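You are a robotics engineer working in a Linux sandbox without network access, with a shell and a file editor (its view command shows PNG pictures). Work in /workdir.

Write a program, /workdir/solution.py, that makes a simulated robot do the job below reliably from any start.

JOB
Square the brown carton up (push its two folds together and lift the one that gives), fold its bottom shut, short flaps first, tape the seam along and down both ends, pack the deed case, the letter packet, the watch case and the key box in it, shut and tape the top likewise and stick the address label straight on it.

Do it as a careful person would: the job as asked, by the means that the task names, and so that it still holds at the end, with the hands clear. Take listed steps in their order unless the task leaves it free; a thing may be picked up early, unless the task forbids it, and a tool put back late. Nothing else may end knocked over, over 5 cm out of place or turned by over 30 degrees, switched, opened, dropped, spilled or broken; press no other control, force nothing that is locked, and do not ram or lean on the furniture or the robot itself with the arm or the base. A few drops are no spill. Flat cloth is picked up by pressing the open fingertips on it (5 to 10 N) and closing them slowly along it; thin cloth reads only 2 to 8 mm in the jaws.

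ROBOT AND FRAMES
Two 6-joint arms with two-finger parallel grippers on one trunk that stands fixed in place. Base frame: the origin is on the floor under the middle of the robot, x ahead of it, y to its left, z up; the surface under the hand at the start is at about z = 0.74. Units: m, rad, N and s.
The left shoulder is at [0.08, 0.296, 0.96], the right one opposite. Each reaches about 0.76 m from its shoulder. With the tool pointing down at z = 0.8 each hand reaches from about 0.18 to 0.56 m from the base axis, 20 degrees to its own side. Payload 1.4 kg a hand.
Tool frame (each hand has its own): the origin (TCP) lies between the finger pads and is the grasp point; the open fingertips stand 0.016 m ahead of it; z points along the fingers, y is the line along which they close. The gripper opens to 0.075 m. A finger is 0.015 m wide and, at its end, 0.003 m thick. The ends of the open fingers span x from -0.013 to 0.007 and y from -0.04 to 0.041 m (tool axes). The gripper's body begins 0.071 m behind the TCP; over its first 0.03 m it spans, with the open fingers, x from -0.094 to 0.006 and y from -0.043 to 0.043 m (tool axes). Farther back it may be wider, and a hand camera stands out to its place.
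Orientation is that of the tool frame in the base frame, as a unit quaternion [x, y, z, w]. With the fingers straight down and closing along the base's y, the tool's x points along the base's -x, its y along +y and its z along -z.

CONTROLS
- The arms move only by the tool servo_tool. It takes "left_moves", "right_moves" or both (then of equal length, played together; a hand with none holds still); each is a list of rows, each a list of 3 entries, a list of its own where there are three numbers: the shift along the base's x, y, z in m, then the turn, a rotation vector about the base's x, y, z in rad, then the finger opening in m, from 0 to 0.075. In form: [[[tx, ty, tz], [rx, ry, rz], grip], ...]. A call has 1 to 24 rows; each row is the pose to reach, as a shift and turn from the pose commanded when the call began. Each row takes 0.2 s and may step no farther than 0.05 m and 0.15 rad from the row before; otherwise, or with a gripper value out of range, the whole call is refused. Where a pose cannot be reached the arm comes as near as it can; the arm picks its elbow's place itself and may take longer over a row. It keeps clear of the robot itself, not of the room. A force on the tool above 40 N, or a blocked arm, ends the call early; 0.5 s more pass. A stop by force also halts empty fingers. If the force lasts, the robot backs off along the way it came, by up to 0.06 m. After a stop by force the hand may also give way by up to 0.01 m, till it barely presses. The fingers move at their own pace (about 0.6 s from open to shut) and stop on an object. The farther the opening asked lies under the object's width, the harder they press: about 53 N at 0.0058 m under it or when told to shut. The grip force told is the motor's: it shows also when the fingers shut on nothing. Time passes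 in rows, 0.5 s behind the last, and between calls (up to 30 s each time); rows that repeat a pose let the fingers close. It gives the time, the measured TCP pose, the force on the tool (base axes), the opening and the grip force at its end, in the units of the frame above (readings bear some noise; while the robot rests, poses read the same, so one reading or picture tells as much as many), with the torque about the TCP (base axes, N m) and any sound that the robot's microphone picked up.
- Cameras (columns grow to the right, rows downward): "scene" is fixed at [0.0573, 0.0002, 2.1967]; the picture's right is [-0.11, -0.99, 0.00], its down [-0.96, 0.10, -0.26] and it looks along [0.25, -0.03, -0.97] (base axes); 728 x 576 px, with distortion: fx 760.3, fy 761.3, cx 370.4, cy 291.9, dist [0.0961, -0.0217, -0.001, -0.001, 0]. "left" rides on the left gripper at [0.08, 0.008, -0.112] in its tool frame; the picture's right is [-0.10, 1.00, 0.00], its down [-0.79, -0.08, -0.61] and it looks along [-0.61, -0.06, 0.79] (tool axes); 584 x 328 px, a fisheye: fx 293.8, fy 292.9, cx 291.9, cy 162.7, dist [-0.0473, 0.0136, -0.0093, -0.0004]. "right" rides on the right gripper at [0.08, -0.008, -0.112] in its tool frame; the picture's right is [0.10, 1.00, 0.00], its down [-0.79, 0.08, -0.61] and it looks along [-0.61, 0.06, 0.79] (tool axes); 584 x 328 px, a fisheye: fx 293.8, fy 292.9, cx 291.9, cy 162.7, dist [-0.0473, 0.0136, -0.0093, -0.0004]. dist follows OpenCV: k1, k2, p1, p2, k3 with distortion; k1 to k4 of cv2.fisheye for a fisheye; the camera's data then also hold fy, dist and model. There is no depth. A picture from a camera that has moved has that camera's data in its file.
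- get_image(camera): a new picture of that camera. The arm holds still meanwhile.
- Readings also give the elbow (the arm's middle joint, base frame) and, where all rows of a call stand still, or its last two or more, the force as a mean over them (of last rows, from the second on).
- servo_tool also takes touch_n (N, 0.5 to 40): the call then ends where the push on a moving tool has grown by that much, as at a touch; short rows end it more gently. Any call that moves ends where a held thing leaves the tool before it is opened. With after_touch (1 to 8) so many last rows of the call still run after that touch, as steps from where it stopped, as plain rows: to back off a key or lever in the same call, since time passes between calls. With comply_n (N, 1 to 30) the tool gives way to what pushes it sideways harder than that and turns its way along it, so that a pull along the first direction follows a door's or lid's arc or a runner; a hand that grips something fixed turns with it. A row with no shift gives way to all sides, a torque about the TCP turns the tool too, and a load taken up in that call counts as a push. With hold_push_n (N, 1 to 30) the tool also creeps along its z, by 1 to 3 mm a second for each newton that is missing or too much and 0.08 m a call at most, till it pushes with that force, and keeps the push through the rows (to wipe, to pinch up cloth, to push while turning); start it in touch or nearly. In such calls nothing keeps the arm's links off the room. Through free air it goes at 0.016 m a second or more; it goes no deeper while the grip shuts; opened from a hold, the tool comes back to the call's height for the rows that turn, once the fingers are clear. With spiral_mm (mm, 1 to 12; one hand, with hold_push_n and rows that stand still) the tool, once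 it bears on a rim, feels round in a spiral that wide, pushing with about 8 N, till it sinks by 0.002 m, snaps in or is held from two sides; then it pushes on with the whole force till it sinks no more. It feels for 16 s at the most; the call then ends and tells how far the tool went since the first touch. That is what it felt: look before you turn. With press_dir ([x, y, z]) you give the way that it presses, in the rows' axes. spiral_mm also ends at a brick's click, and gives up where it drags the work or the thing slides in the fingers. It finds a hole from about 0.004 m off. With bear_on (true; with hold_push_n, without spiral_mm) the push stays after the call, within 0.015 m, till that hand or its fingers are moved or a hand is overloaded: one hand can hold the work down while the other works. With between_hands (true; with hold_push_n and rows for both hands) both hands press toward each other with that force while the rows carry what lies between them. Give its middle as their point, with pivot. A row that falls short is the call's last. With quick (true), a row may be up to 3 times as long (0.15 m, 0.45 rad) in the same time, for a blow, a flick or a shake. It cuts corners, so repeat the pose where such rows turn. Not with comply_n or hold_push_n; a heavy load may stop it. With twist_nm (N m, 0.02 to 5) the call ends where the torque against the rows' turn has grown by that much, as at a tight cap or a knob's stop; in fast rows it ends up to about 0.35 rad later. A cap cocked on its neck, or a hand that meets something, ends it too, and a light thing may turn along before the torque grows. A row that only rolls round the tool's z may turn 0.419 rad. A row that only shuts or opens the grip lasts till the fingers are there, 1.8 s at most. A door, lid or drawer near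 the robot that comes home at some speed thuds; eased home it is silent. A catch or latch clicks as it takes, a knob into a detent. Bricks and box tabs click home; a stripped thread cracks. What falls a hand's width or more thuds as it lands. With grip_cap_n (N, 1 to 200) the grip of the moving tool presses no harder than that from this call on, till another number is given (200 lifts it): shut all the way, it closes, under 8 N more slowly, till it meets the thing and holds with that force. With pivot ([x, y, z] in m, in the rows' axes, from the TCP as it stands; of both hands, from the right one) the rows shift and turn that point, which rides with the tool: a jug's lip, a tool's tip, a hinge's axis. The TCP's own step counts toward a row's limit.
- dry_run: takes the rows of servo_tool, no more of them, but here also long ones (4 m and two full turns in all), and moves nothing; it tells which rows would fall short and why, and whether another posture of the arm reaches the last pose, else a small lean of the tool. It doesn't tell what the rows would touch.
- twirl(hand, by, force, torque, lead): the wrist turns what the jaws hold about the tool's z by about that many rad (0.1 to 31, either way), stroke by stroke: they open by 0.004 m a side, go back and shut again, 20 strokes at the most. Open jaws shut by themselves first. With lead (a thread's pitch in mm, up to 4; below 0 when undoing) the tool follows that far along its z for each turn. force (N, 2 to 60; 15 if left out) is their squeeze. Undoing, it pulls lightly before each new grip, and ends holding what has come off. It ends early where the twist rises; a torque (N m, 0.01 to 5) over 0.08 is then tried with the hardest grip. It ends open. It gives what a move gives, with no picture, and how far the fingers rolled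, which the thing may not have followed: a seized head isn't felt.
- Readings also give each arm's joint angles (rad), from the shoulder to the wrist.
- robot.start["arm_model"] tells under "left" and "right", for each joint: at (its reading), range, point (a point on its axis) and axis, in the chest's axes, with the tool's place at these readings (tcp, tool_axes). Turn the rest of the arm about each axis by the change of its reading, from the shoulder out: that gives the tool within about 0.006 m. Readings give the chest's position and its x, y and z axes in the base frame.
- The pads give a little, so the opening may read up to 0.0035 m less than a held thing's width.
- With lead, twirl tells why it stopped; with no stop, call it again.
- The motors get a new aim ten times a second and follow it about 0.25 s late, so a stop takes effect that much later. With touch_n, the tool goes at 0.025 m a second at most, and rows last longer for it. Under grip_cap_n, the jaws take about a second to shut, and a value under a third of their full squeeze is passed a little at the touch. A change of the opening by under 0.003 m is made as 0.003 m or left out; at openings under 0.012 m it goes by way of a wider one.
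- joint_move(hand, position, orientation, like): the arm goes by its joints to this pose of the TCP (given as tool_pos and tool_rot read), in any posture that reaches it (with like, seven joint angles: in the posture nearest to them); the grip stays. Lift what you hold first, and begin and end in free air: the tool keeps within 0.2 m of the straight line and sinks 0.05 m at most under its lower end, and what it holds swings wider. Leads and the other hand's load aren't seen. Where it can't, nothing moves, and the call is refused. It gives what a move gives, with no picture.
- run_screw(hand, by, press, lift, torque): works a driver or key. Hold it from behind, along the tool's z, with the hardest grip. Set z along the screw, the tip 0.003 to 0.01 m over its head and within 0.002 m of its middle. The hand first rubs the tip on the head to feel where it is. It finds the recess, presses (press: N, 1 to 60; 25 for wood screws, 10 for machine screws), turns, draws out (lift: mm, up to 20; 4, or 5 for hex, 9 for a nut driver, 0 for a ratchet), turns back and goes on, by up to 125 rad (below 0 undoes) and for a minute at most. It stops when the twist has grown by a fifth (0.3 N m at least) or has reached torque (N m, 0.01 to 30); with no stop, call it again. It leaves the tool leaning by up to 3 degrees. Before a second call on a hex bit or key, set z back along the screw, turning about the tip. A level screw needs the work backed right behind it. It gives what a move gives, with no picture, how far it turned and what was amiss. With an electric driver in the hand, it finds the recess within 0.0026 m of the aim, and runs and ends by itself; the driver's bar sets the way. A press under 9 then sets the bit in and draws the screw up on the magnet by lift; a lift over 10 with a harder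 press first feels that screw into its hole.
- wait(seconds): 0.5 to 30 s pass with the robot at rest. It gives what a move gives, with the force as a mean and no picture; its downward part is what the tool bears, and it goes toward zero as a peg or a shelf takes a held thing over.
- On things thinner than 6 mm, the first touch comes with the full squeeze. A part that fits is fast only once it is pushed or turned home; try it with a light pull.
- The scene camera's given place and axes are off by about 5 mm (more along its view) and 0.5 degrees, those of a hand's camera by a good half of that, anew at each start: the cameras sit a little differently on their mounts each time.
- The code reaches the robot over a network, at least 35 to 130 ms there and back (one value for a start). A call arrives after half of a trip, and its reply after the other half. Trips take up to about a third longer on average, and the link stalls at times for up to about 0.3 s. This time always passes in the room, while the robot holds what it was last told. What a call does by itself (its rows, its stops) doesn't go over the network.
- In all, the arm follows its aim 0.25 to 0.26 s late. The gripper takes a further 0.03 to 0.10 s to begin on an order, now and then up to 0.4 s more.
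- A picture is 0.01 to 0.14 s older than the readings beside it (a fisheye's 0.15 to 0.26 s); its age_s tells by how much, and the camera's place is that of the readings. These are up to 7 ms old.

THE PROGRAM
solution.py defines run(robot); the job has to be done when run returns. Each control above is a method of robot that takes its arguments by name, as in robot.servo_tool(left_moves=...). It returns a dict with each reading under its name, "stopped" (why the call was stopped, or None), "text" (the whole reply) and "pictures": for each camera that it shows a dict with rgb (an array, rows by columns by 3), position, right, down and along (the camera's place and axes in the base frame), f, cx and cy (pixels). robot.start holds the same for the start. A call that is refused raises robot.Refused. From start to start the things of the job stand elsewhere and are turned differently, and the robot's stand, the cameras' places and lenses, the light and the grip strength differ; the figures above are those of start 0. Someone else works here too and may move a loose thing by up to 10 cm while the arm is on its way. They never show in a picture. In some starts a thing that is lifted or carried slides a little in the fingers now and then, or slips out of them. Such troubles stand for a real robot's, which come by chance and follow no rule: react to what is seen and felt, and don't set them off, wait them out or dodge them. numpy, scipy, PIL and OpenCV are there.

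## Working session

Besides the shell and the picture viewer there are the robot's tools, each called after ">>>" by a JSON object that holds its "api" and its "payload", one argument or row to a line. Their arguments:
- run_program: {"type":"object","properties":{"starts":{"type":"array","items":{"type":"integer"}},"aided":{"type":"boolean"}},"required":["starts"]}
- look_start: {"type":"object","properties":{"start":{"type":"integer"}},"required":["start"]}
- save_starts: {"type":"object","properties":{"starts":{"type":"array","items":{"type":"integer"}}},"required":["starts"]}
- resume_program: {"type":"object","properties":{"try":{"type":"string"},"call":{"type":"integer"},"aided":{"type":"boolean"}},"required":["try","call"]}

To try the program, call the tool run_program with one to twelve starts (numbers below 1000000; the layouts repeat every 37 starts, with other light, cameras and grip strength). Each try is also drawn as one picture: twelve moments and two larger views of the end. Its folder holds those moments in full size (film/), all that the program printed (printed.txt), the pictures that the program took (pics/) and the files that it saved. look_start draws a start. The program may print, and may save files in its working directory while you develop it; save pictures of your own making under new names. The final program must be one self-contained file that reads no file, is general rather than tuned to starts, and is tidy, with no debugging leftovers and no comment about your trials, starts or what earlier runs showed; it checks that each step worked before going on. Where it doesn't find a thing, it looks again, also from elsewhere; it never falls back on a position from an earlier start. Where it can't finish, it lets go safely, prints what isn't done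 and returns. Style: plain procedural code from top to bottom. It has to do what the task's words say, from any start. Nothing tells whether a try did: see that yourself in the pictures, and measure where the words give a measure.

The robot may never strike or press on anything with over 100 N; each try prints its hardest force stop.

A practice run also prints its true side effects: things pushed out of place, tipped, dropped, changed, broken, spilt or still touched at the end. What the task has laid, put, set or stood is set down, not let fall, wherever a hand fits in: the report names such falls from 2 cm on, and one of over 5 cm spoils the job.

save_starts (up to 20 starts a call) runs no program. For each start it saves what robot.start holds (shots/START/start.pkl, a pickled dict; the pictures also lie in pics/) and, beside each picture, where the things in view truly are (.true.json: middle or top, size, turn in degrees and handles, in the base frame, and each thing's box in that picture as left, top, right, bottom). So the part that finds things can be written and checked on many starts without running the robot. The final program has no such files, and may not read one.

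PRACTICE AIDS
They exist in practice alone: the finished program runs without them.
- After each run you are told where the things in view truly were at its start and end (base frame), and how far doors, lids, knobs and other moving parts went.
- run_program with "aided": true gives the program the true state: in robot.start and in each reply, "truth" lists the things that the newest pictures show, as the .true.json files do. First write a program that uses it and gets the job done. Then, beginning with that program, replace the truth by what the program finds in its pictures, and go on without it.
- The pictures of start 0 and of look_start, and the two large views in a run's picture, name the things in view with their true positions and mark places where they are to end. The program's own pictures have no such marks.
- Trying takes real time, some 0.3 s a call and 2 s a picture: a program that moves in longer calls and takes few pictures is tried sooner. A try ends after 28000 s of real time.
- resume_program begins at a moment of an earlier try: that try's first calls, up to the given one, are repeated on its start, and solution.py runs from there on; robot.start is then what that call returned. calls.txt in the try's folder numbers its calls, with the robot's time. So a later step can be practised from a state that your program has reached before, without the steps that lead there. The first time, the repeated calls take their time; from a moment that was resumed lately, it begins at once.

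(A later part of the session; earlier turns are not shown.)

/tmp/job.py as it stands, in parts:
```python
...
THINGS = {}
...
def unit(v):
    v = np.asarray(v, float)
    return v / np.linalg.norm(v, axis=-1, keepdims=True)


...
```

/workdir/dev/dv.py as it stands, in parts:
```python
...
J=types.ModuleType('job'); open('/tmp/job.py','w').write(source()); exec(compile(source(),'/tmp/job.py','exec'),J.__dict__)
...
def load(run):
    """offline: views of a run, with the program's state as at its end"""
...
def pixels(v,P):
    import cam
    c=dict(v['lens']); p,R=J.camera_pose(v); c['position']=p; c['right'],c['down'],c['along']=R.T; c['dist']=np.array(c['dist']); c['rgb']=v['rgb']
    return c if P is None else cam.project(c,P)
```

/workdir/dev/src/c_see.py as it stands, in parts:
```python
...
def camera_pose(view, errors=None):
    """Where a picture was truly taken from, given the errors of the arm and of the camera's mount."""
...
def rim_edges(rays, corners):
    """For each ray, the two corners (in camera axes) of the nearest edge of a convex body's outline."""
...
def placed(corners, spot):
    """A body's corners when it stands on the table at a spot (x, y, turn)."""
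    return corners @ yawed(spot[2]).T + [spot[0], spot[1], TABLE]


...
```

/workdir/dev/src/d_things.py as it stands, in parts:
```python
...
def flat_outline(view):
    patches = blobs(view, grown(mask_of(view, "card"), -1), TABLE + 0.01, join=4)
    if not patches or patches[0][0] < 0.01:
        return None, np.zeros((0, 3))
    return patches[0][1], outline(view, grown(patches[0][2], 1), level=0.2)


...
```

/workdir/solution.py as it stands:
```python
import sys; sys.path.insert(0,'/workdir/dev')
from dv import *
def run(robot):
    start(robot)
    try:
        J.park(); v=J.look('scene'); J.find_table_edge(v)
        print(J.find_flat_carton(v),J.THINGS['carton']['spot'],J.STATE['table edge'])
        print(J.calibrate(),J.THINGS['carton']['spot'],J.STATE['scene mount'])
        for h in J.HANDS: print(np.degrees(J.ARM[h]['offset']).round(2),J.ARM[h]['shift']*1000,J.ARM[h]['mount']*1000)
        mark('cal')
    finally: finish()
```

```bash
cd /workdir; cat dev/src/b_route.py dev/src/c_see.py
```

```text
# ---------------------------------------------------------------- finding a free way

def other_hand(hand):
    return HANDS[1 - HANDS.index(hand)]


def gaps(hand, pose, beside=None, ignore=(), opening=None):
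    """How far the arm stays from the table, the robot, the other arm (its balls) and each known thing."""
    centres, radii = balls = arm_balls(hand, pose, ARM[hand]["opening"] if opening is None else opening)
    found = [(centres[:, 2] - radii).min() - TABLE, box_gap(centres, radii, MOUNTING_PLATE) - 0.005]
    found += [box_gap(centres, radii, box) for name, thing in THINGS.items() if name not in ignore
              for box in thing["boxes"]]
    return np.array(found + ([arms_gap(balls, beside) - 0.01] if beside else []))


def balls_now(hand):
    return arm_balls(hand, ARM[hand]["aim"], ARM[hand]["opening"])


def swing(hand, a, b, pace):
    """Poses along which the joints go evenly from one set of angles to another."""
    coarse = [chain(hand, q)[:2] for q in np.linspace(a, b, 7)]
    count = sum(steps_between(p, r, 0.004 * pace, 0.0135 * pace) for p, r in zip(coarse, coarse[1:]))
    return [chain(hand, q)[:2] for q in np.linspace(a, b, count // 10 + 2)[1:]]


def route(hand, goal, beside, pace):
    """A way that keeps clear of everything, through up to two halts; None if there is none."""
    start = ARM[hand]["aim"]
    first, last = joints_for(hand, start), joints_for(hand, goal)
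    if last is None or arms_gap(arm_balls(hand, goal, ARM[hand]["opening"]), beside) < 0.005:
        return None
    needed = np.minimum(np.minimum(gaps(hand, start, beside), gaps(hand, goal, beside)) - 0.003, 0.022)
    random = np.random.default_rng(0)
    ways = [[]]
    for spread in np.linspace(0.15, 0.9, 150):
        shares = np.sort(random.uniform(0, 1, random.integers(1, 3)))
        halts = [first + (last - first) * t + random.normal(0, spread, 6) * [0.6, 0.6, 0.6, 1, 1, 1] - [0, 0.2, 0.1, 0, 0, 0]
                 for t in shares]
        ways.append([np.clip(q, JOINT_LOW + 0.15, JOINT_HIGH - 0.15) for q in halts])
    ways = sorted(([first, *halts, last] for halts in ways), key=lambda w: np.linalg.norm(np.diff(w, axis=0), axis=1).sum())
    for way in ways:
        path = [pose for a, b in zip(way, way[1:]) for pose in swing(hand, a, b, pace)]
        if all((gaps(hand, pose, beside) >= needed).all() and reach_margin(hand, pose) > -0.02 for pose in path):
            return path
    return None


def travel(goals, pace=1.0):
    """Takes hands through free air to poses: at once where that is safe, else one after the other."""
    for order in (list(goals), list(goals)[::-1]):
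        balls, paths = {hand: balls_now(hand) for hand in HANDS}, {}
        for hand in order:
            paths[hand] = route(hand, goals[hand], balls[other_hand(hand)], pace)
            balls[hand] = arm_balls(hand, goals[hand], ARM[hand]["opening"])
        if all(paths.values()):
            break
    else:
        raise Trouble("there is no free way for the arm")
    together = len(paths) == 2 and all(
        arms_gap(*(arm_balls(hand, path[min(i, len(path) - 1)], OPEN) for hand, path in paths.items())) > 0.03
        for i in range(max(map(len, paths.values()))))
    for group in [paths] if together else [{hand: path} for hand, path in paths.items()]:
        if not play(group):
            return False
    return True


def park_pose(hand):
    return chain(hand, [1.2 * -1, -0.25, 1.9, 1.2, 1.57, 0])[:2]


def park(hands=HANDS):
    travel({hand: park_pose(hand) for hand in hands})


# ---------------------------------------------------------------- pictures
# Colours are (log red/green, log blue/green, log green), each less the table top's.

COLOURS = {
    "table": lambda r, b, v: (np.hypot(r, b) < 0.08) & (v > -1.1),
    "card": lambda r, b, v: (r > 0.24) & (r < 0.62) & (b < -0.15) & (b > -0.52) & (b < 0.25 - r),
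    "tape": lambda r, b, v: (r > 0.36) & (r < 0.95) & (b < -0.52),
    "red": lambda r, b, v: (r > 0.72) & (b < -0.06) & (b > -0.35),
    "wine": lambda r, b, v: (r > 0.6) & (b > -0.06) & (b < 0.11),
    "pink": lambda r, b, v: (r > 0.36) & (b > 0.06) & (b > 0.3 * r - 0.07) & (b < 0.7 * r) & (v > -0.6),
    "blue": lambda r, b, v: (b > 0.28) & (r < 0.25) & (r > -0.15) & (v < -0.2),
    "green": lambda r, b, v: (r < -0.04) & (b < -0.1) & (r + b < -0.2),
    "white": lambda r, b, v: (r > 0.13) & (r < 0.36) & (abs(b) < 0.14) & (v > 0.15),
    "dark": lambda r, b, v: (r > 0.1) & (r < 0.3) & (b > -0.05) & (b < 0.2) & (v < -0.25),
}


def pixel_rays(picture):
    """The direction of every pixel in the camera's axes."""
    rows, columns = np.indices(picture["rgb"].shape[:2])
    x, y = (columns - picture["cx"]) / picture["f"], (rows - picture["cy"]) / picture["fy"]
    k = picture["dist"]
    if picture["model"] == "fisheye":
        angle = radius = np.hypot(x, y) + 1e-9
        for _ in range(10):
            angle = radius / np.polyval([*k[3::-1], 1], angle ** 2)
        return np.dstack([np.sin(angle) * x / radius, np.sin(angle) * y / radius, np.cos(angle)])
    a, b = x, y
    for _ in range(10):
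        r2 = a * a + b * b
        scale = np.polyval([k[4], k[1], k[0], 1], r2)
        a, b = ((x - 2 * k[2] * a * b - k[3] * (r2 + 2 * a * a)) / scale,
                (y - k[2] * (r2 + 2 * b * b) - 2 * k[3] * a * b) / scale)
    return unit(np.dstack([a, b, np.ones_like(a)]))


def camera_pose(view, errors=None):
    """Where a picture was truly taken from, given the errors of the arm and of the camera's mount."""
    place, axes = view["given"]
    if view["camera"] == "scene":
        mount = STATE.get("scene mount", np.zeros(6)) if errors is None else errors
        return place + mount[:3], rot(mount[3:]) @ axes
    arm = ARM[view["camera"]]
    offset, shift, mount = (arm["offset"], arm["shift"], arm["mount"]) if errors is None else np.split(errors, [6, 9])
    read, true = view["tool"], chain(view["camera"], view["joints"] + offset)
    return (true[0] + shift + true[1] @ (read[1].T @ (place - read[0]) + mount[:3]),
            true[1] @ rot(mount[3:]) @ read[1].T @ axes)


def on_level(view, rays, height):
    """Where rays meet a level plane; far away if they don't."""
    place, axes = camera_pose(view)
    rays = rays @ axes.T
    return place + rays * ((height - place[2]) / np.minimum(rays[..., 2:], -1e-3))


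def view_of(camera, picture):
    if ("rays", camera) not in STATE:
        STATE["rays", camera] = pixel_rays(picture)
    view = {"camera": camera, "rays": STATE["rays", camera], "f": picture["f"],
            "given": (np.array(picture["position"], float),
                      np.column_stack([picture[name] for name in ("right", "down", "along")]))}
    if camera in HANDS:
        view.update(joints=read_joints(camera), tool=chain(camera, read_joints(camera))[:2])
    logs = np.log(cv2.GaussianBlur(picture["rgb"].astype(np.float32), (0, 0), 0.7) + 6)
    colour = np.dstack([logs[..., 0] - logs[..., 1], logs[..., 2] - logs[..., 1], logs[..., 1]])
    ground = on_level(view, view["rays"][::3, ::3], TABLE)
    sample = colour[::3, ::3][(abs(ground[..., 0] - 0.5) < 0.2) & (abs(ground[..., 1]) < 0.65)]
    sample = sample[sample[:, 2] > 3.8]
    known = STATE["table"].get(camera)
    if known is None:
        known = np.median(sample[abs(sample[:, 0] - np.percentile(sample[:, 0], 10)) < 0.05], axis=0)
    sample = sample[np.hypot(*(sample[:, :2] - known[:2]).T) < 0.06]
    if len(sample) > 400:
        known = np.r_[np.median(sample[:, :2], axis=0), np.percentile(sample[:, 2], 65)]
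    STATE["table"][camera] = known
    view["colour"] = colour - known.astype(np.float32)
    return view


def look(camera):
    return view_of(camera, STATE["robot"].get_image(camera=camera)["pictures"][camera])


def mask_of(view, *names):
    return np.any([COLOURS[name](*view["colour"].transpose(2, 0, 1)) for name in names], axis=0)


def grown(mask, pixels):
    kernel = cv2.getStructuringElement(cv2.MORPH_ELLIPSE, (2 * abs(pixels) + 1,) * 2)
    return (cv2.dilate if pixels > 0 else cv2.erode)(mask.astype(np.uint8), kernel) > 0


def blobs(view, mask, height, join=2):
    """The patches of a mask that lie over the table, largest first: (area, points at that height, mask)."""
    ground = on_level(view, view["rays"], height)
    mask = mask & (ground[..., 0] > STATE.get("table edge", 0.15) - 0.03) & (ground[..., 0] < 0.9)
    mask &= abs(ground[..., 1]) < 0.8
    area = abs(np.cross(np.gradient(ground, axis=0), np.gradient(ground, axis=1))[..., 2])
    count, labels = cv2.connectedComponents(grown(mask, join).astype(np.uint8))
    areas = np.bincount(labels[mask], area[mask], count)
    patches = [(areas[i], mask & (labels == i)) for i in np.argsort(-areas)[:6] if i and areas[i] > 5e-5]
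    return [(size, ground[patch], patch) for size, patch in patches]


def outline(view, inside, outside=None, level=0.13, measure=None):
    """Rays along the border between two masks, placed between the pixels by the colour's change."""
    outside = mask_of(view, "table") if outside is None else outside
    measure = (np.hypot(view["colour"][..., 0], view["colour"][..., 1]) if measure is None else measure) - level
    border = grown(inside, 3) & grown(outside, 3)
    found = []
    for down, right in ((1, 0), (0, 1)):
        height, width = border.shape[0] - down, border.shape[1] - right
        a, b = measure[:height, :width], measure[down:, right:]
        at = border[:height, :width] & border[down:, right:] & (a * b < 0)
        share = (a[at] / (a[at] - b[at]))[:, None]
        found.append(view["rays"][:height, :width][at] * (1 - share) + view["rays"][down:, right:][at] * share)
    found = unit(np.vstack(found))
    return found[::len(found) // 500 + 1]


def rim_edges(rays, corners):
    """For each ray, the two corners (in camera axes) of the nearest edge of a convex body's outline."""
    first, second = np.nonzero(~np.eye(len(corners), dtype=bool))
    normals = unit(np.cross(corners[first], corners[second]) + 1e-15)
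    rim = np.flatnonzero((normals @ corners.T).max(1) < 1e-9)
    nearest = rim[(rays @ normals[rim].T).argmax(1)]
    return first[nearest], second[nearest]


def fit_outlines(outlines, model, start, spread, tolerances=(16, 8, 4, 2, 1.2, 1.2)):
    """Adjusts numbers till convex bodies match outlines (view, rays). model(numbers) gives for each outline
    the camera's pose and the body's corners. Returns the numbers and each outline's misses in pixels."""
    def seen(numbers):
        return [(corners - pose[0]) @ pose[1] for pose, corners in model(numbers)]

    def misses(numbers, edges):
        return [view["f"] * (rays * unit(np.cross(corners[i], corners[j]))).sum(1)
                for (view, rays), corners, (i, j) in zip(outlines, seen(numbers), edges)]

    numbers, spread = np.array(start, float), np.asarray(spread, float)
    for tolerance in np.repeat(tolerances, 2):
        edges = [rim_edges(rays, corners) for (_, rays), corners in zip(outlines, seen(numbers))]
        miss = np.concatenate(misses(numbers, edges))
        slopes = np.column_stack([(np.concatenate(misses(numbers + 1e-5 * e, edges)) - miss) * 1e5
                                  for e in np.eye(len(numbers))])
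        weighted = slopes.T * (0.1 / (tolerance ** 2 + miss ** 2) / (1 + (miss / tolerance / 2) ** 2))
        numbers = numbers - np.linalg.solve(weighted @ slopes + np.diag(spread ** -2),
                                            weighted @ miss + (numbers - start) / spread ** 2)
    edges = [rim_edges(rays, corners) for (_, rays), corners in zip(outlines, seen(numbers))]
    return numbers, misses(numbers, edges)


def placed(corners, spot):
    """A body's corners when it stands on the table at a spot (x, y, turn)."""
    return corners @ yawed(spot[2]).T + [spot[0], spot[1], TABLE]


def fit_on_table(outlines, bodies, starts, spread=(0.05, 0.05, 0.6)):
    """The best spot of a thing, one body an outline, and the share of the outlines that it explains."""
    cameras = [camera_pose(view) for view, _ in outlines]
    fits = [fit_outlines(outlines, lambda spot: [(c, placed(b, spot)) for c, b in zip(cameras, bodies)], start, spread)
            for start in starts]
    return max(((spot, (abs(np.concatenate(miss)) < 1.5).mean()) for spot, miss in fits), key=lambda fit: fit[1])


def viewing_pose(hand, eyes, target, twist=0.0, raised=0.2):
    """A free pose with the hand's camera at one of the eyes and the target clear of the fingers, or None."""
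    s = SIDE[hand]
    mount = axes_from([-0.61, -0.06 * s, 0.79], np.array([-0.1 * s, 1, 0]))
    beside = balls_now(other_hand(hand))
    for eye in np.array(eyes, float):
        choices = []
        for roll in np.arange(0, 2 * np.pi, 0.15):
            axes = axes_from(target - eye, unit([0.3, 0.5, 0.1])) @ yawed(roll) @ rot([-raised, 0, 0]) @ mount.T
            pose = (eye - axes @ [0.08, 0.008 * s, -0.112], axes)
            if reach_margin(hand, pose) > 0.12:
                choices.append((abs(joints_for(hand, pose)[5] - twist), roll, pose))
        for _, _, pose in sorted(choices):
            if gaps(hand, pose, beside, opening=OPEN).min() > 0.025:
                return pose
    return None


def look_from(hand, eyes, target, **options):
    pose = viewing_pose(hand, eyes, np.asarray(target, float), **options)
    if pose is None:
        return None
    travel({hand: pose})
    pause()
    return look(hand)
```

```bash
cd /workdir; cat dev/src/d_things.py dev/dv.py dev/ck.py dev/fake.py
```

```text
# ---------------------------------------------------------------- the things on the table

# The flat carton about its front wall's middle: x along the tube, y toward the left fold.
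FLAT = np.array([(x, y, z) for x in (-0.1312, 0.1312) for y, z in (
    (0.119, 0.0003), (0.119, 0.0069), (-0.04, 0.0127), (-0.278, 0.0127), (-0.278, 0.0061), (-0.12, 0.0003))])
GOODS = {"deed case": ((0.16, 0.036, 0.036), "wine"), "letter packet": ((0.112, 0.054, 0.024), "pink"),
         "watch case": ((0.075, 0.052, 0.032), "blue"), "key box": ((0.07, 0.045, 0.026), "green")}
FEEDER = np.array([0.12, 0.118, 0.075])


def standing(size):
    return box_corners(np.array(size) / 2) + [0, 0, size[2] / 2]


def note(name, spot, *bodies):
    """Remembers where a thing stands, and the boxes round its bodies that the arms keep off."""
    boxes = [(placed((body.max(0) + body.min(0)) / 2, spot), yawed(spot[2]), np.ptp(body, axis=0) / 2) for body in bodies]
    THINGS[name] = {"spot": np.array(spot, float), "boxes": boxes}


def rectangle_round(points):
    """Middle, direction of the long side, length and width of the least rectangle round points."""
    (x, y), (a, b), degrees = cv2.minAreaRect((points[:, :2] * 1000).astype(np.float32))
    return np.array([x / 1000, y / 1000, wrap(np.radians(degrees + (a < b) * 90), np.pi)]), max(a, b) / 1000, min(a, b) / 1000


def flat_outline(view):
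    patches = blobs(view, grown(mask_of(view, "card"), -1), TABLE + 0.01, join=4)
    if not patches or patches[0][0] < 0.01:
        return None, np.zeros((0, 3))
    return patches[0][1], outline(view, grown(patches[0][2], 1), level=0.2)


def find_flat_carton(view):
    points, rays = flat_outline(view)
    if len(rays) < 80:
        return False
    (x, y, turn), _, _ = rectangle_round(points)
    turn = wrap(turn + np.pi / 2, np.pi)
    starts = [[*(yawed(t) @ [0, 0.08, 0] + [x, y, 0])[:2], t] for t in (turn, 0.0)]
    spot, share = fit_on_table([(view, rays)], [FLAT], starts)
    if share > 0.45:
        note("carton", spot, FLAT)
    return share > 0.45


def find_table_edge(view):
    ground = on_level(view, view["rays"][grown(mask_of(view, "table"), -2)], TABLE)
    ground = ground[(abs(ground[:, 1]) < 0.6) & (abs(ground[:, 0] - 0.5) < 0.4)]
    STATE["table edge"] = np.percentile(ground[:, 0], 0.3)


def calibrate():
    """Learns the errors of the joints' readings and of the cameras' mounts from views of the flat carton."""
    views = []
    for hand in HANDS:
        s = SIDE[hand]
        for eye, twist in (((0.3, 0.3, 1.05), 0), ((0.45, 0.25, 1.0), 1.2), ((0.5, 0.08, 1.0), 1.5), ((0.36, 0.02, 1.0), 0),
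                           ((0.24, 0.05, 0.98), -1.3), ((0.3, 0.2, 1.12), -1.3), ((0.22, 0.25, 0.98), 0)):
            middle = placed(np.array([0, -0.08, 0]), THINGS["carton"]["spot"])
            eye = np.array(eye) * [1, s, 1]
            views.append(look_from(hand, [eye, eye + 0.04 * Z, eye + [-0.04, 0.04 * s, 0.04]], middle, twist=twist * s))
        park([hand])
    views.append(look("scene"))
    outlines = [(view, flat_outline(view)[1]) for view in views if view]
    outlines = [(view, rays) for view, rays in outlines if len(rays) > 50]
    parts = {"scene": slice(3, 9), "left": slice(9, 24), "right": slice(24, 39)}
    arm_spread = [0.011, 0.009, 0.009, 0.02, 0.03, 0.011] + [0.004] * 3 + [0.003] * 3 + [0.004] * 3
    spread = [0.05, 0.05, 0.1] + [0.005] * 3 + [0.007] * 3 + arm_spread * 2
    start = np.r_[THINGS["carton"]["spot"], np.zeros(36)]

    def model(numbers):
        return [(camera_pose(view, numbers[parts[view["camera"]]]), placed(FLAT, numbers)) for view, _ in outlines]

    for _ in range(2):
        numbers, misses = fit_outlines(outlines, model, start, spread)
        STATE["scene mount"] = numbers[parts["scene"]]
        for hand in HANDS:
            ARM[hand].update(zip(("offset", "shift", "mount"), np.split(numbers[parts[hand]], [6, 9])))
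            ARM[hand]["aim"] = true_pose(hand)
        # The walls stand out beyond the flaps at the folds, so the second round does without them.
        for i, (view, rays) in enumerate(outlines):
            along = (on_level(view, rays, TABLE + 0.006) - placed(np.zeros(3), numbers)) @ yawed(numbers[2])[:, 0]
            outlines[i] = (view, rays[abs(along) > 0.06])
    note("carton", numbers[:3], FLAT)
    good = [view["camera"] for (view, _), miss in zip(outlines, misses) if (abs(miss) < 1.5).mean() > 0.7]
    return all(good.count(hand) >= 5 for hand in HANDS)
"""dev harness: builds the program from src/, adds logging, checkpoints and truth"""
import glob,os,pickle,sys,types,copy
import numpy as np
np.set_printoptions(precision=3,suppress=True,linewidth=170)
def source(): return ''.join(open(f).read() for f in sorted(glob.glob('/workdir/dev/src/*.py')))
J=types.ModuleType('job'); open('/tmp/job.py','w').write(source()); exec(compile(source(),'/tmp/job.py','exec'),J.__dict__)
TR={}; LOG=[]; VIEWS=[]
def fake(): return type(J.STATE['robot'].robot).__name__=='Fake'
class Spy:
    def __init__(s,r): s.robot=r; s.start=r.start; s.Refused=r.Refused
    def servo_tool(s,**k):
        r=s.robot.servo_tool(**k)
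        if r['stopped']: print('   STOP t%.0f'%r['time_s'],r['stopped'][:100])
        for l in r['text'].split('\n'):
            if 'stops so far' not in l and not l.startswith(('time_s','left_','right_','chest','left joints','right joints','stopped')): print('   NOTE t%.0f'%r['time_s'],l[:170])
        return r
    def wait(s,**k): return s.robot.wait(**k)
    def get_image(s,camera):
        r=s.robot.get_image(camera=camera)
        for t in r.get('truth') or []: TR[t['name']]=t
        s.last=r; return r
_play=J.play
def play(paths,**k):
    worst={}
    for h,P in paths.items():
        o=J.other_hand(h)
        for i,p in enumerate(P):
            op=paths[o][min(i,len(paths[o])-1)] if o in paths else J.ARM[o]['aim']
            names=['table','plate']+[n for n,t in J.THINGS.items() for b in t['boxes']]+['arm','ik']
            g=np.r_[J.gaps(h,p,J.arm_balls(o,op,J.ARM[o]['opening'])),min(J.reach_margin(h,p),.01)]; g[0]+=.006; g[-2]+=.005
            for n,d in zip(names,g):
                if n not in QUIET and d<worst.get((h[0],n),(-.001,))[0]: worst[h[0],n]=(round(float(d),3),i,len(P))
    if worst: print('   WARN',worst)
    if not fake() and any(n=='plate' and v[0]<-.012 or n=='ik' and v[0]<-.1 for (h,n),v in worst.items()): raise RuntimeError('plate or ik')
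    ok=_play(paths,**k)
    if ok and not fake():
        for h in paths:
            q=J.joints_for(h,J.ARM[h]['sent'])
            if q is not None: LOG.append((h,q,J.read_joints(h),J.motor_torques(h)))
    return ok
QUIET={'carton'}
J.play=play
_look=J.look
def look(c):
    v=_look(c); VIEWS.append(v); v['rgb']=J.STATE['robot'].last['pictures'][c]['rgb']; v['lens']={k:x for k,x in J.STATE['robot'].last['pictures'][c].items() if k!='rgb'}
    v['truth']=J.STATE['robot'].last.get('truth'); v['arm']=copy.deepcopy(J.ARM); v['t']=J.STATE['reply']['time_s']; return v
J.look=look
def start(robot,name=None):
    spy=Spy(robot)
    if 'left_tool_pos' not in spy.start: spy.start=robot.wait(seconds=.5)
    J.begin(spy)
    if name:
        a,b,c,t=pickle.load(open('/workdir/dev/ck/%s.pkl'%name,'rb')); J.STATE.update(a); J.ARM.update(b); J.THINGS.update(c); TR.update(t)
        if fake(): robot.cmd={h:J.ARM[h]['sent'] for h in J.HANDS}; J.STATE['reply']=robot.out()
def state(): return {k:v for k,v in J.STATE.items() if k not in('robot','reply') and k[0]!='rays'}
def mark(name):
    if fake(): return
    J.pause()
    pickle.dump((state(),J.ARM,J.THINGS,TR),open('/workdir/dev/ck/%s.pkl'%name,'wb'))
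    open('/workdir/dev/ck/%s.txt'%name,'w').write('%s %.1f'%(os.getcwd(),J.STATE['reply']['time_s']))
def finish():
    if fake(): return
    pickle.dump(([{k:x for k,x in v.items() if k not in('rays','colour')} for v in VIEWS],LOG,state(),J.ARM,J.THINGS),open('views.pkl','wb'))
def st(h,tag=''):
    if fake(): return
    p,R=J.true_pose(h); a=J.ARM[h]['aim']; r=J.STATE['reply']
    print(tag,h[0],'t%.0f'%r['time_s'],p,'err',((p-a[0])*1000).round(1),np.degrees(J.rotvec(R@a[1].T)).round(1),'F',r[h+'_force'],'w',r[h+'_gripper_width'])
def carton(tag='',cam='scene'):
    J.look(cam); out=[]
    for t in J.STATE['robot'].last.get('truth') or []:
        n=t['name']
        if n=='brown carton': out.append('C %s yaw %s tilt %s'%(t['centre'],t['yaw'],t['tilt']))
        elif n=='brown carton inside': out.append('I %s'%t['top'])
        elif n.startswith('brown carton') and 'now' in t and abs(t['now'])>=1 and 'back wall' not in n: out.append(''.join(w[:2] for w in n.split()[2:4])+' %.0f'%t['now'])
    print(tag,'' if fake() else ' | '.join(sorted(out)))
def load(run):
    """offline: views of a run, with the program's state as at its end"""
    d=sorted(glob.glob('/workdir/runs/*'),key=os.path.getmtime)[-1] if run=='last' else glob.glob('/workdir/runs/%s*'%run)[0]
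    V,L,a,b,c=pickle.load(open(d+'/views.pkl','rb'))
    for k in [k for k in J.STATE if k[0]=='rays']: del J.STATE[k]
    J.STATE.update(a); J.ARM.update(b); J.THINGS.clear(); J.THINGS.update(c)
    for v in V:
        if v['camera']!='scene': J.STATE['reply']={v['camera']+'_joint angles':np.insert(v['joints'],2,0)}
        v.update(J.view_of(v['camera'],dict(v['lens'],rgb=v['rgb'])))
    return V,L
def pixels(v,P):
    import cam
    c=dict(v['lens']); p,R=J.camera_pose(v); c['position']=p; c['right'],c['down'],c['along']=R.T; c['dist']=np.array(c['dist']); c['rgb']=v['rgb']
    return c if P is None else cam.project(c,P)
import sys,glob,os
for n in sys.argv[1:] or [os.path.basename(f)[:-4] for f in sorted(glob.glob('/workdir/dev/ck/*.txt'),key=os.path.getmtime)[-12:]]:
    d,t=open('/workdir/dev/ck/%s.txt'%n).read().split()
    L=[l.split() for l in open(d+'/calls.txt') if 'wait' in l]
    print(n,os.path.basename(d),min(L,key=lambda l:abs(float(l[1])-float(t))))
"""kinematic stand-in: python fake.py START [lx,ly,lz rx,ry,rz]"""
import sys,pickle,importlib.util
sys.path.insert(0,'/workdir/dev')
from kin import *
from layouts import truth
class Fake:
    class Refused(Exception): pass
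    fake=True
    def __init__(s,n,start=None):
        s.start=start or pickle.load(open(f'/workdir/shots/{n}/start.pkl','rb')); s.T=list(truth(n).values()); s.start['truth']=s.T
        s.r=dict(s.start); s.cmd={h:(np.array(s.r[h+'_tool_pos']),Rot.from_quat(s.r[h+'_tool_rot']).as_matrix()) for h in('left','right')}
    def out(s):
        r=dict(s.r); r['stopped']=None; r['text']='time_s'
        for h,(p,R) in s.cmd.items():
            r[h+'_tool_pos']=p; r[h+'_tool_rot']=Rot.from_matrix(R).as_quat(); q=ik(h,p,R)
            if q is not None: r[h+'_joint angles']=np.insert(q,2,0)
            r[h+'_mean force']=[0,0,0]
        return r
    def servo_tool(s,left_moves=None,right_moves=None,**kw):
        for h,m in (('left',left_moves),('right',right_moves)):
            if m:
                a=np.array([[0,0,0]]+[r[0] for r in m]); assert np.linalg.norm(np.diff(a,axis=0),axis=1).max()<=(.15 if kw.get('quick') else .05)
                s.cmd[h]=(s.cmd[h][0]+m[-1][0],rv(m[-1][1])@s.cmd[h][1]); s.r[h+'_gripper_width']=m[-1][2]
        s.r['time_s']+=.2*len(left_moves or right_moves)+.6
        return s.out()
    def wait(s,seconds): s.r['time_s']+=seconds; return s.out()
    def get_image(s,camera): return {'pictures':s.start['pictures'],'truth':s.T}
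if __name__=='__main__':
    f=Fake(int(sys.argv[1]))
    D=np.array([[-1,0,0],[0,1,0],[0,0,-1.]])
    for h,a in zip(('left','right'),sys.argv[2:]):
        f.cmd[h]=(np.array(eval(a),float),D)
    f.start.update(f.out())
    sp=importlib.util.spec_from_file_location('s','/workdir/solution.py'); m=importlib.util.module_from_spec(sp); sp.loader.exec_module(m); m.run(f)
    print('time',f.r['time_s'])
```

>>> {"api": "run_program", "payload": {
  "starts": [4],
  "aided": true
}}

```text
start 4: the program ran to its end; ended at 71 s after 48 calls; force stops 0; side effects: none; picture: runs/020_start4/film.png
truly, at the start (base frame, m): brown carton middle [0.475, 0.04, 0.742], turned -90.0 degrees; deed case middle [0.449, -0.537, 0.758], turned 128.0 degrees; brown carton inside top [0.43, 0.04, 0.823], turned -90.0 degrees; letter packet middle [0.463, 0.424, 0.752], turned -90.0 degrees; watch case middle [0.558, 0.398, 0.756], turned 126.0 degrees; key box middle [0.33, 0.316, 0.753], turned 23.0 degrees; address label middle [0.59, 0.28, 0.815], turned -90.0 degrees; brown carton back bottom flap middle [0.384, -0.12, 0.751], turned to 0.0 degrees (shut 90.0, open 0.0); brown carton front bottom flap middle [0.384, 0.04, 0.742], turned to 0.0 degrees (shut 90.0, open 0.0); brown carton left bottom flap middle [0.388, 0.08, 0.748], turned to 0.0 degrees (shut 90.0, open 0.0); brown carton back wall middle [0.475, -0.12, 0.751], turned to 178.0 degrees (shut 90.0, open 0.0); brown carton left wall middle [0.475, 0.08, 0.748], turned to 2.0 degrees (shut 90.0, open 0.0); brown carton back top flap middle [0.566, -0.12, 0.751], turned to 0.0 degrees (shut 90.0, open 0.0); brown carton front top flap middle [0.566, 0.04, 0.742], turned to 0.0 degrees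 (shut 90.0, open 0.0); brown carton left top flap middle [0.562, 0.08, 0.748], turned to 0.0 degrees (shut 90.0, open 0.0); red tape gun middle [0.504, -0.348, 0.769], turned 5.0 degrees
truly, at the end (base frame, m): brown carton middle [0.475, 0.04, 0.742], turned -90.0 degrees; deed case middle [0.449, -0.537, 0.758], turned 128.0 degrees; brown carton inside top [0.43, 0.04, 0.823], turned -90.0 degrees; letter packet middle [0.463, 0.424, 0.752], turned -90.0 degrees; watch case middle [0.558, 0.398, 0.756], turned 126.0 degrees; key box middle [0.33, 0.316, 0.753], turned 23.0 degrees; address label middle [0.59, 0.28, 0.815], turned -90.0 degrees
truly, parts that move: brown carton back bottom flap turns from 90 (shut) to 0 (open) degrees: 0 at the start, 0 to 0 on the way, 0 at the end; brown carton front bottom flap turns from 90 (shut) to 0 (open) degrees: 0 at the start, 0 to 0 on the way, 0 at the end; brown carton left bottom flap turns from 90 (shut) to 0 (open) degrees: 0 at the start, 0 to 0 on the way, 0 at the end; brown carton back wall turns from 90 (shut) to 0 (open) degrees: 178 at the start, 178 to 178 on the way, 178 at the end; brown carton left wall turns from 90 (shut) to 0 (open) degrees: 2 at the start, 2 to 2 on the way, 2 at the end; brown carton back top flap turns from 90 (shut) to 0 (open) degrees: 0 at the start, 0 to 0 on the way, 0 at the end; brown carton front top flap turns from 90 (shut) to 0 (open) degrees: 0 at the start, 0 to 0 on the way, 0 at the end; brown carton left top flap turns from 90 (shut) to 0 (open) degrees: 0 at the start, 0 to 0 on the way, 0 at the end
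True [0.472 0.036 0.003] 0.28864912217614336
False [0.476 0.044 0.008] [ 0.001  0.002 -0.     0.005 -0.003  0.004]
[-0.41  0.12 -0.19  1.39  1.57 -1.02] [ 1.424 -0.278 -1.198] [ 2.864 -2.745 -3.012 -1.481 -1.027  2.998]
[-0.55 -0.76  0.67 -1.4  -1.72  0.07] [-2.281 -0.924 -1.545] [ 1.053  2.824  2.223 -0.182 -1.867 -0.435]
```

```bash
cd /workdir; cat dev/sheet.py dev/aim.py; ls runs/020_start4 runs/020_start4/pics; cat runs/020_start4/printed.txt
```

```text
import sys,glob,os
from PIL import Image, ImageDraw
# usage: sheet.py run pattern cols scale [crop l,t,r,b] [indices]
def last(): return sorted(glob.glob('/workdir/runs/*'),key=os.path.getmtime)[-1]
a=sys.argv[1:]
run=last() if a[0]=='last' else glob.glob('/workdir/runs/%s*'%a[0])[0]
fs=[]
for pat in a[1].split(','): fs+=glob.glob(run+'/'+(pat if '/' in pat else 'pics/*'+pat)+'*.png')
fs=sorted(set(fs),key=lambda f:(int(os.path.basename(f).split('_')[0]) if os.path.basename(f)[0].isdigit() else 0,f))
fs=[f for f in fs if not os.path.basename(f).startswith('000_')]
cols=int(a[2]);sc=float(a[3])
crop=tuple(map(int,a[4].split(','))) if len(a)>4 and a[4]!='-' else None
if len(a)>5: fs=eval('fs[%s]'%a[5]) if ':' in a[5] else [fs[int(i)] for i in a[5].split(',')]
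ims=[]
for f in fs:
    im=Image.open(f).convert('RGB')
    if crop and (im.size[0]>600 or 'scene' not in a[1]): im=im.crop(crop)
    im=im.resize((int(im.size[0]*sc),int(im.size[1]*sc)),Image.LANCZOS)
    ImageDraw.Draw(im).text((3,3),os.path.basename(f)[:-4],fill=(255,255,0)); ims.append(im)
w=max(i.size[0] for i in ims);h=max(i.size[1] for i in ims)
W=Image.new('RGB',(w*min(cols,len(ims)),h*-(-len(ims)//cols)))
for i,im in enumerate(ims): W.paste(im,((i%cols)*w,(i//cols)*h))
W.save('/workdir/v/a.png'); print(run,len(ims),W.size)
import sys,glob,os
from cam import *
def aim(c,t,span=.2,w=560,h=420):
    t=np.array(t,float); z=t-c['position']; D=np.linalg.norm(z); z/=D
    up=np.array([0,0,1.]) if abs(z[2])<.9 else np.array([1.,0,0])
    x=np.cross(z,up); x/=np.linalg.norm(x); y=np.cross(z,x)
    u,v=np.meshgrid((np.arange(w)-w/2)*span/w,(np.arange(h)-h/2)*span/w)
    uv=project(c,t+u[...,None]*x+v[...,None]*y).astype(np.float32)
    return cv2.remap(c['rgb'],uv[...,0],uv[...,1],cv2.INTER_CUBIC)
def sheet(ims,cols,out='/workdir/v/a.png'):
    while len(ims)%cols: ims.append(ims[0]*0)
    Image.fromarray(np.vstack([np.hstack(ims[i:i+cols]) for i in range(0,len(ims),cols)])).save(out)
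if __name__=='__main__':
    a=sys.argv[1:]
    run=sorted(glob.glob('/workdir/runs/*'),key=os.path.getmtime)[-1] if a[0]=='last' else glob.glob('/workdir/runs/%s*'%a[0])[0]
    fs=sorted(sum([glob.glob(run+'/pics/*%s.png'%k) for k in a[1].split(',')],[]),key=lambda f:int(os.path.basename(f).split('_')[0]))
    fs=eval('fs[%s]'%a[2]) if ':' in a[2] else [fs[int(i)] for i in a[2].split(',')]
    T=eval(a[3]); T=T if np.ndim(T)==2 else [T]*len(fs); ims=[]
    w=int(a[6]) if len(a)>6 else 500
    for f,t in zip(fs,T):
        im=aim(load(f[:-4]),t,float(a[4]),w,w*3//4); cv2.putText(im,os.path.basename(f)[:-4],(3,12),0,.4,(255,0,255),1); ims.append(im)
    sheet(ims,int(a[5]))
runs/020_start4:
calls.txt
film
film.png
pics
printed.txt
solution.py
views.pkl

runs/020_start4/pics:
000_left.json
000_left.png
000_right.json
000_right.png
000_scene.json
000_scene.png
002_scene.json
002_scene.png
005_left.json
005_left.png
009_left.json
009_left.png
012_left.json
012_left.png
016_left.json
016_left.png
019_left.json
019_left.png
023_left.json
023_left.png
027_left.json
027_left.png
032_right.json
032_right.png
036_right.json
036_right.png
039_right.json
039_right.png
043_right.json
043_right.png
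047_right.json
047_right.png
050_right.json
050_right.png
054_right.json
054_right.png
056_scene.json
056_scene.png
True [0.472 0.036 0.003] 0.28864912217614336
False [0.476 0.044 0.008] [ 0.001  0.002 -0.     0.005 -0.003  0.004]
[-0.41  0.12 -0.19  1.39  1.57 -1.02] [ 1.424 -0.278 -1.198] [ 2.864 -2.745 -3.012 -1.481 -1.027  2.998]
[-0.55 -0.76  0.67 -1.4  -1.72  0.07] [-2.281 -0.924 -1.545] [ 1.053  2.824  2.223 -0.182 -1.867 -0.435]
```

View /workdir/runs/020_start4/film.png

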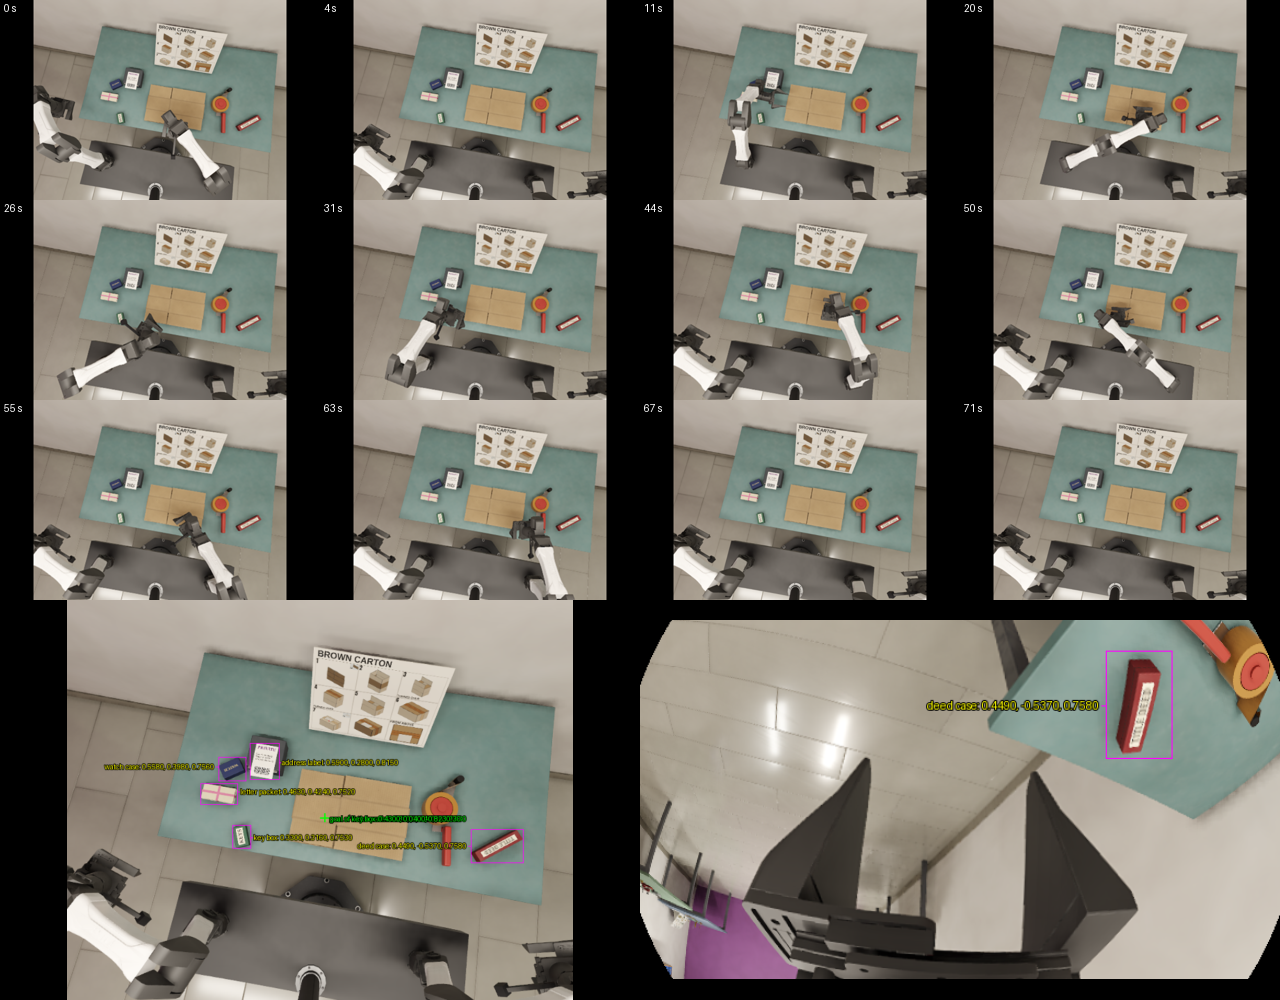

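```bash
cd /workdir; cat > dev/t1.py <<'E'
import sys; sys.path.insert(0,'/workdir/dev')
from dv import *
import cv2,cam
V,L=load(sys.argv[1])
ims=[]
for v in V[1:]:
    pts,rays=J.flat_outline(v)
    im=v['rgb'].copy()
    p,R=J.camera_pose(v)
    corners=(J.placed(J.FLAT,J.THINGS['carton']['spot'])-p)@R
    i,j=J.rim_edges(rays,corners); miss=v['f']*(rays*J.unit(np.cross(corners[i],corners[j]))).sum(1)
    uv=pixels(v,p+rays@R.T)
    for (a,b),m in zip(uv,miss): cv2.circle(im,(int(round(a)),int(round(b))),1,(0,0,255) if abs(m)<1.5 else (255,0,0) if m>0 else (255,0,255),-1)
    print(v['camera'],len(rays),(abs(miss)<1.5).mean().round(2),np.median(miss).round(2))
    ims.append(cv2.resize(im,(438,246)))
while len(ims)%3: ims.append(ims[0]*0)
cv2.imwrite('v/a.png',np.vstack([np.hstack(ims[i:i+3]) for i in range(0,len(ims),3)])[...,::-1])
E
python dev/t1.py 020; cat dev/calglob2.py
```

```text
left 391 0.73 0.37
left 354 0.65 0.17
left 324 0.59 0.04
left 482 0.73 0.46
left 358 0.49 -0.04
left 396 0.78 0.13
left 399 0.77 0.21
right 411 0.98 0.26
right 311 0.9 -0.44
right 419 0.78 0.24
right 261 0.96 0.35
right 467 0.76 -0.05
right 340 0.89 -0.01
right 429 0.85 0.0
scene 313 0.96 0.15
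from calglob import *
data,E=pickle.load(open(sys.argv[1]+'.m','rb'))
EN=np.array([np.r_[e[2],0] for e in E])
def camof(d,dq,mount):
    p0,R0=fk(d['h'],d['q']);p1,R1=fk(d['h'],d['q']+dq); dR=R1@R0.T; c=dict(d['c'])
    c['position']=d['p']+p1-p0+dR@(c['position']-d['p']+d['R']@mount[:3]); Rc=dR@rv(d['R']@mount[3:])@camR(c); c['right'],c['down'],c['along']=Rc.T
    return c
for h in ['left','right']:
  D=[d for d in data if d['h']==h and len(d['m'][0])>60]
  for name,feat in [('off',lambda d:[np.ones(6)]),('off+g',lambda d:[np.ones(6),d['g']]),('off+sg',lambda d:[np.ones(6),np.tanh(d['g']/.03)]),('off+dir',lambda d:[np.ones(6),np.sign(d['q']-d['q0'])]),('off+q',lambda d:[np.ones(6),d['q']-[.5,.5,1.5,1,1.57,0]]),('off+g+sg',lambda d:[np.ones(6),d['g'],np.tanh(d['g']/.03)])]:
    k=len(feat(D[0])); F=[np.array(feat(d)) for d in D]
    def res(x):
        o=[]
        for d,f in zip(D,F):
            PP,NN,TT,II=d['m']; c=camof(d,(x[6:6+6*k].reshape(k,6)*f).sum(0),x[:6])
            o.append(((project(c,PP+EN[II]*x[6+6*k:][II,None])-TT)*NN).sum(1)[::2])
        return np.concatenate(o+[x[:3]/.003,x[3:6]/.005,x[6:6+6*k]/.03,x[6+6*k:]/.001])
    r=least_squares(res,np.zeros(6+6*k+len(E)),loss='soft_l1',f_scale=.5,x_scale=.01,max_nfev=15)
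    print(h,len(D),name,'med %.2f p90 %.2f'%(np.median(abs(r.fun)),np.percentile(abs(r.fun),90)),'mount',r.x[:3]*1000,np.degrees(r.x[3:6])); print(np.degrees(r.x[6:6+6*k]).reshape(k,6))
  print(r.x[6+6*k:]*1000)
```

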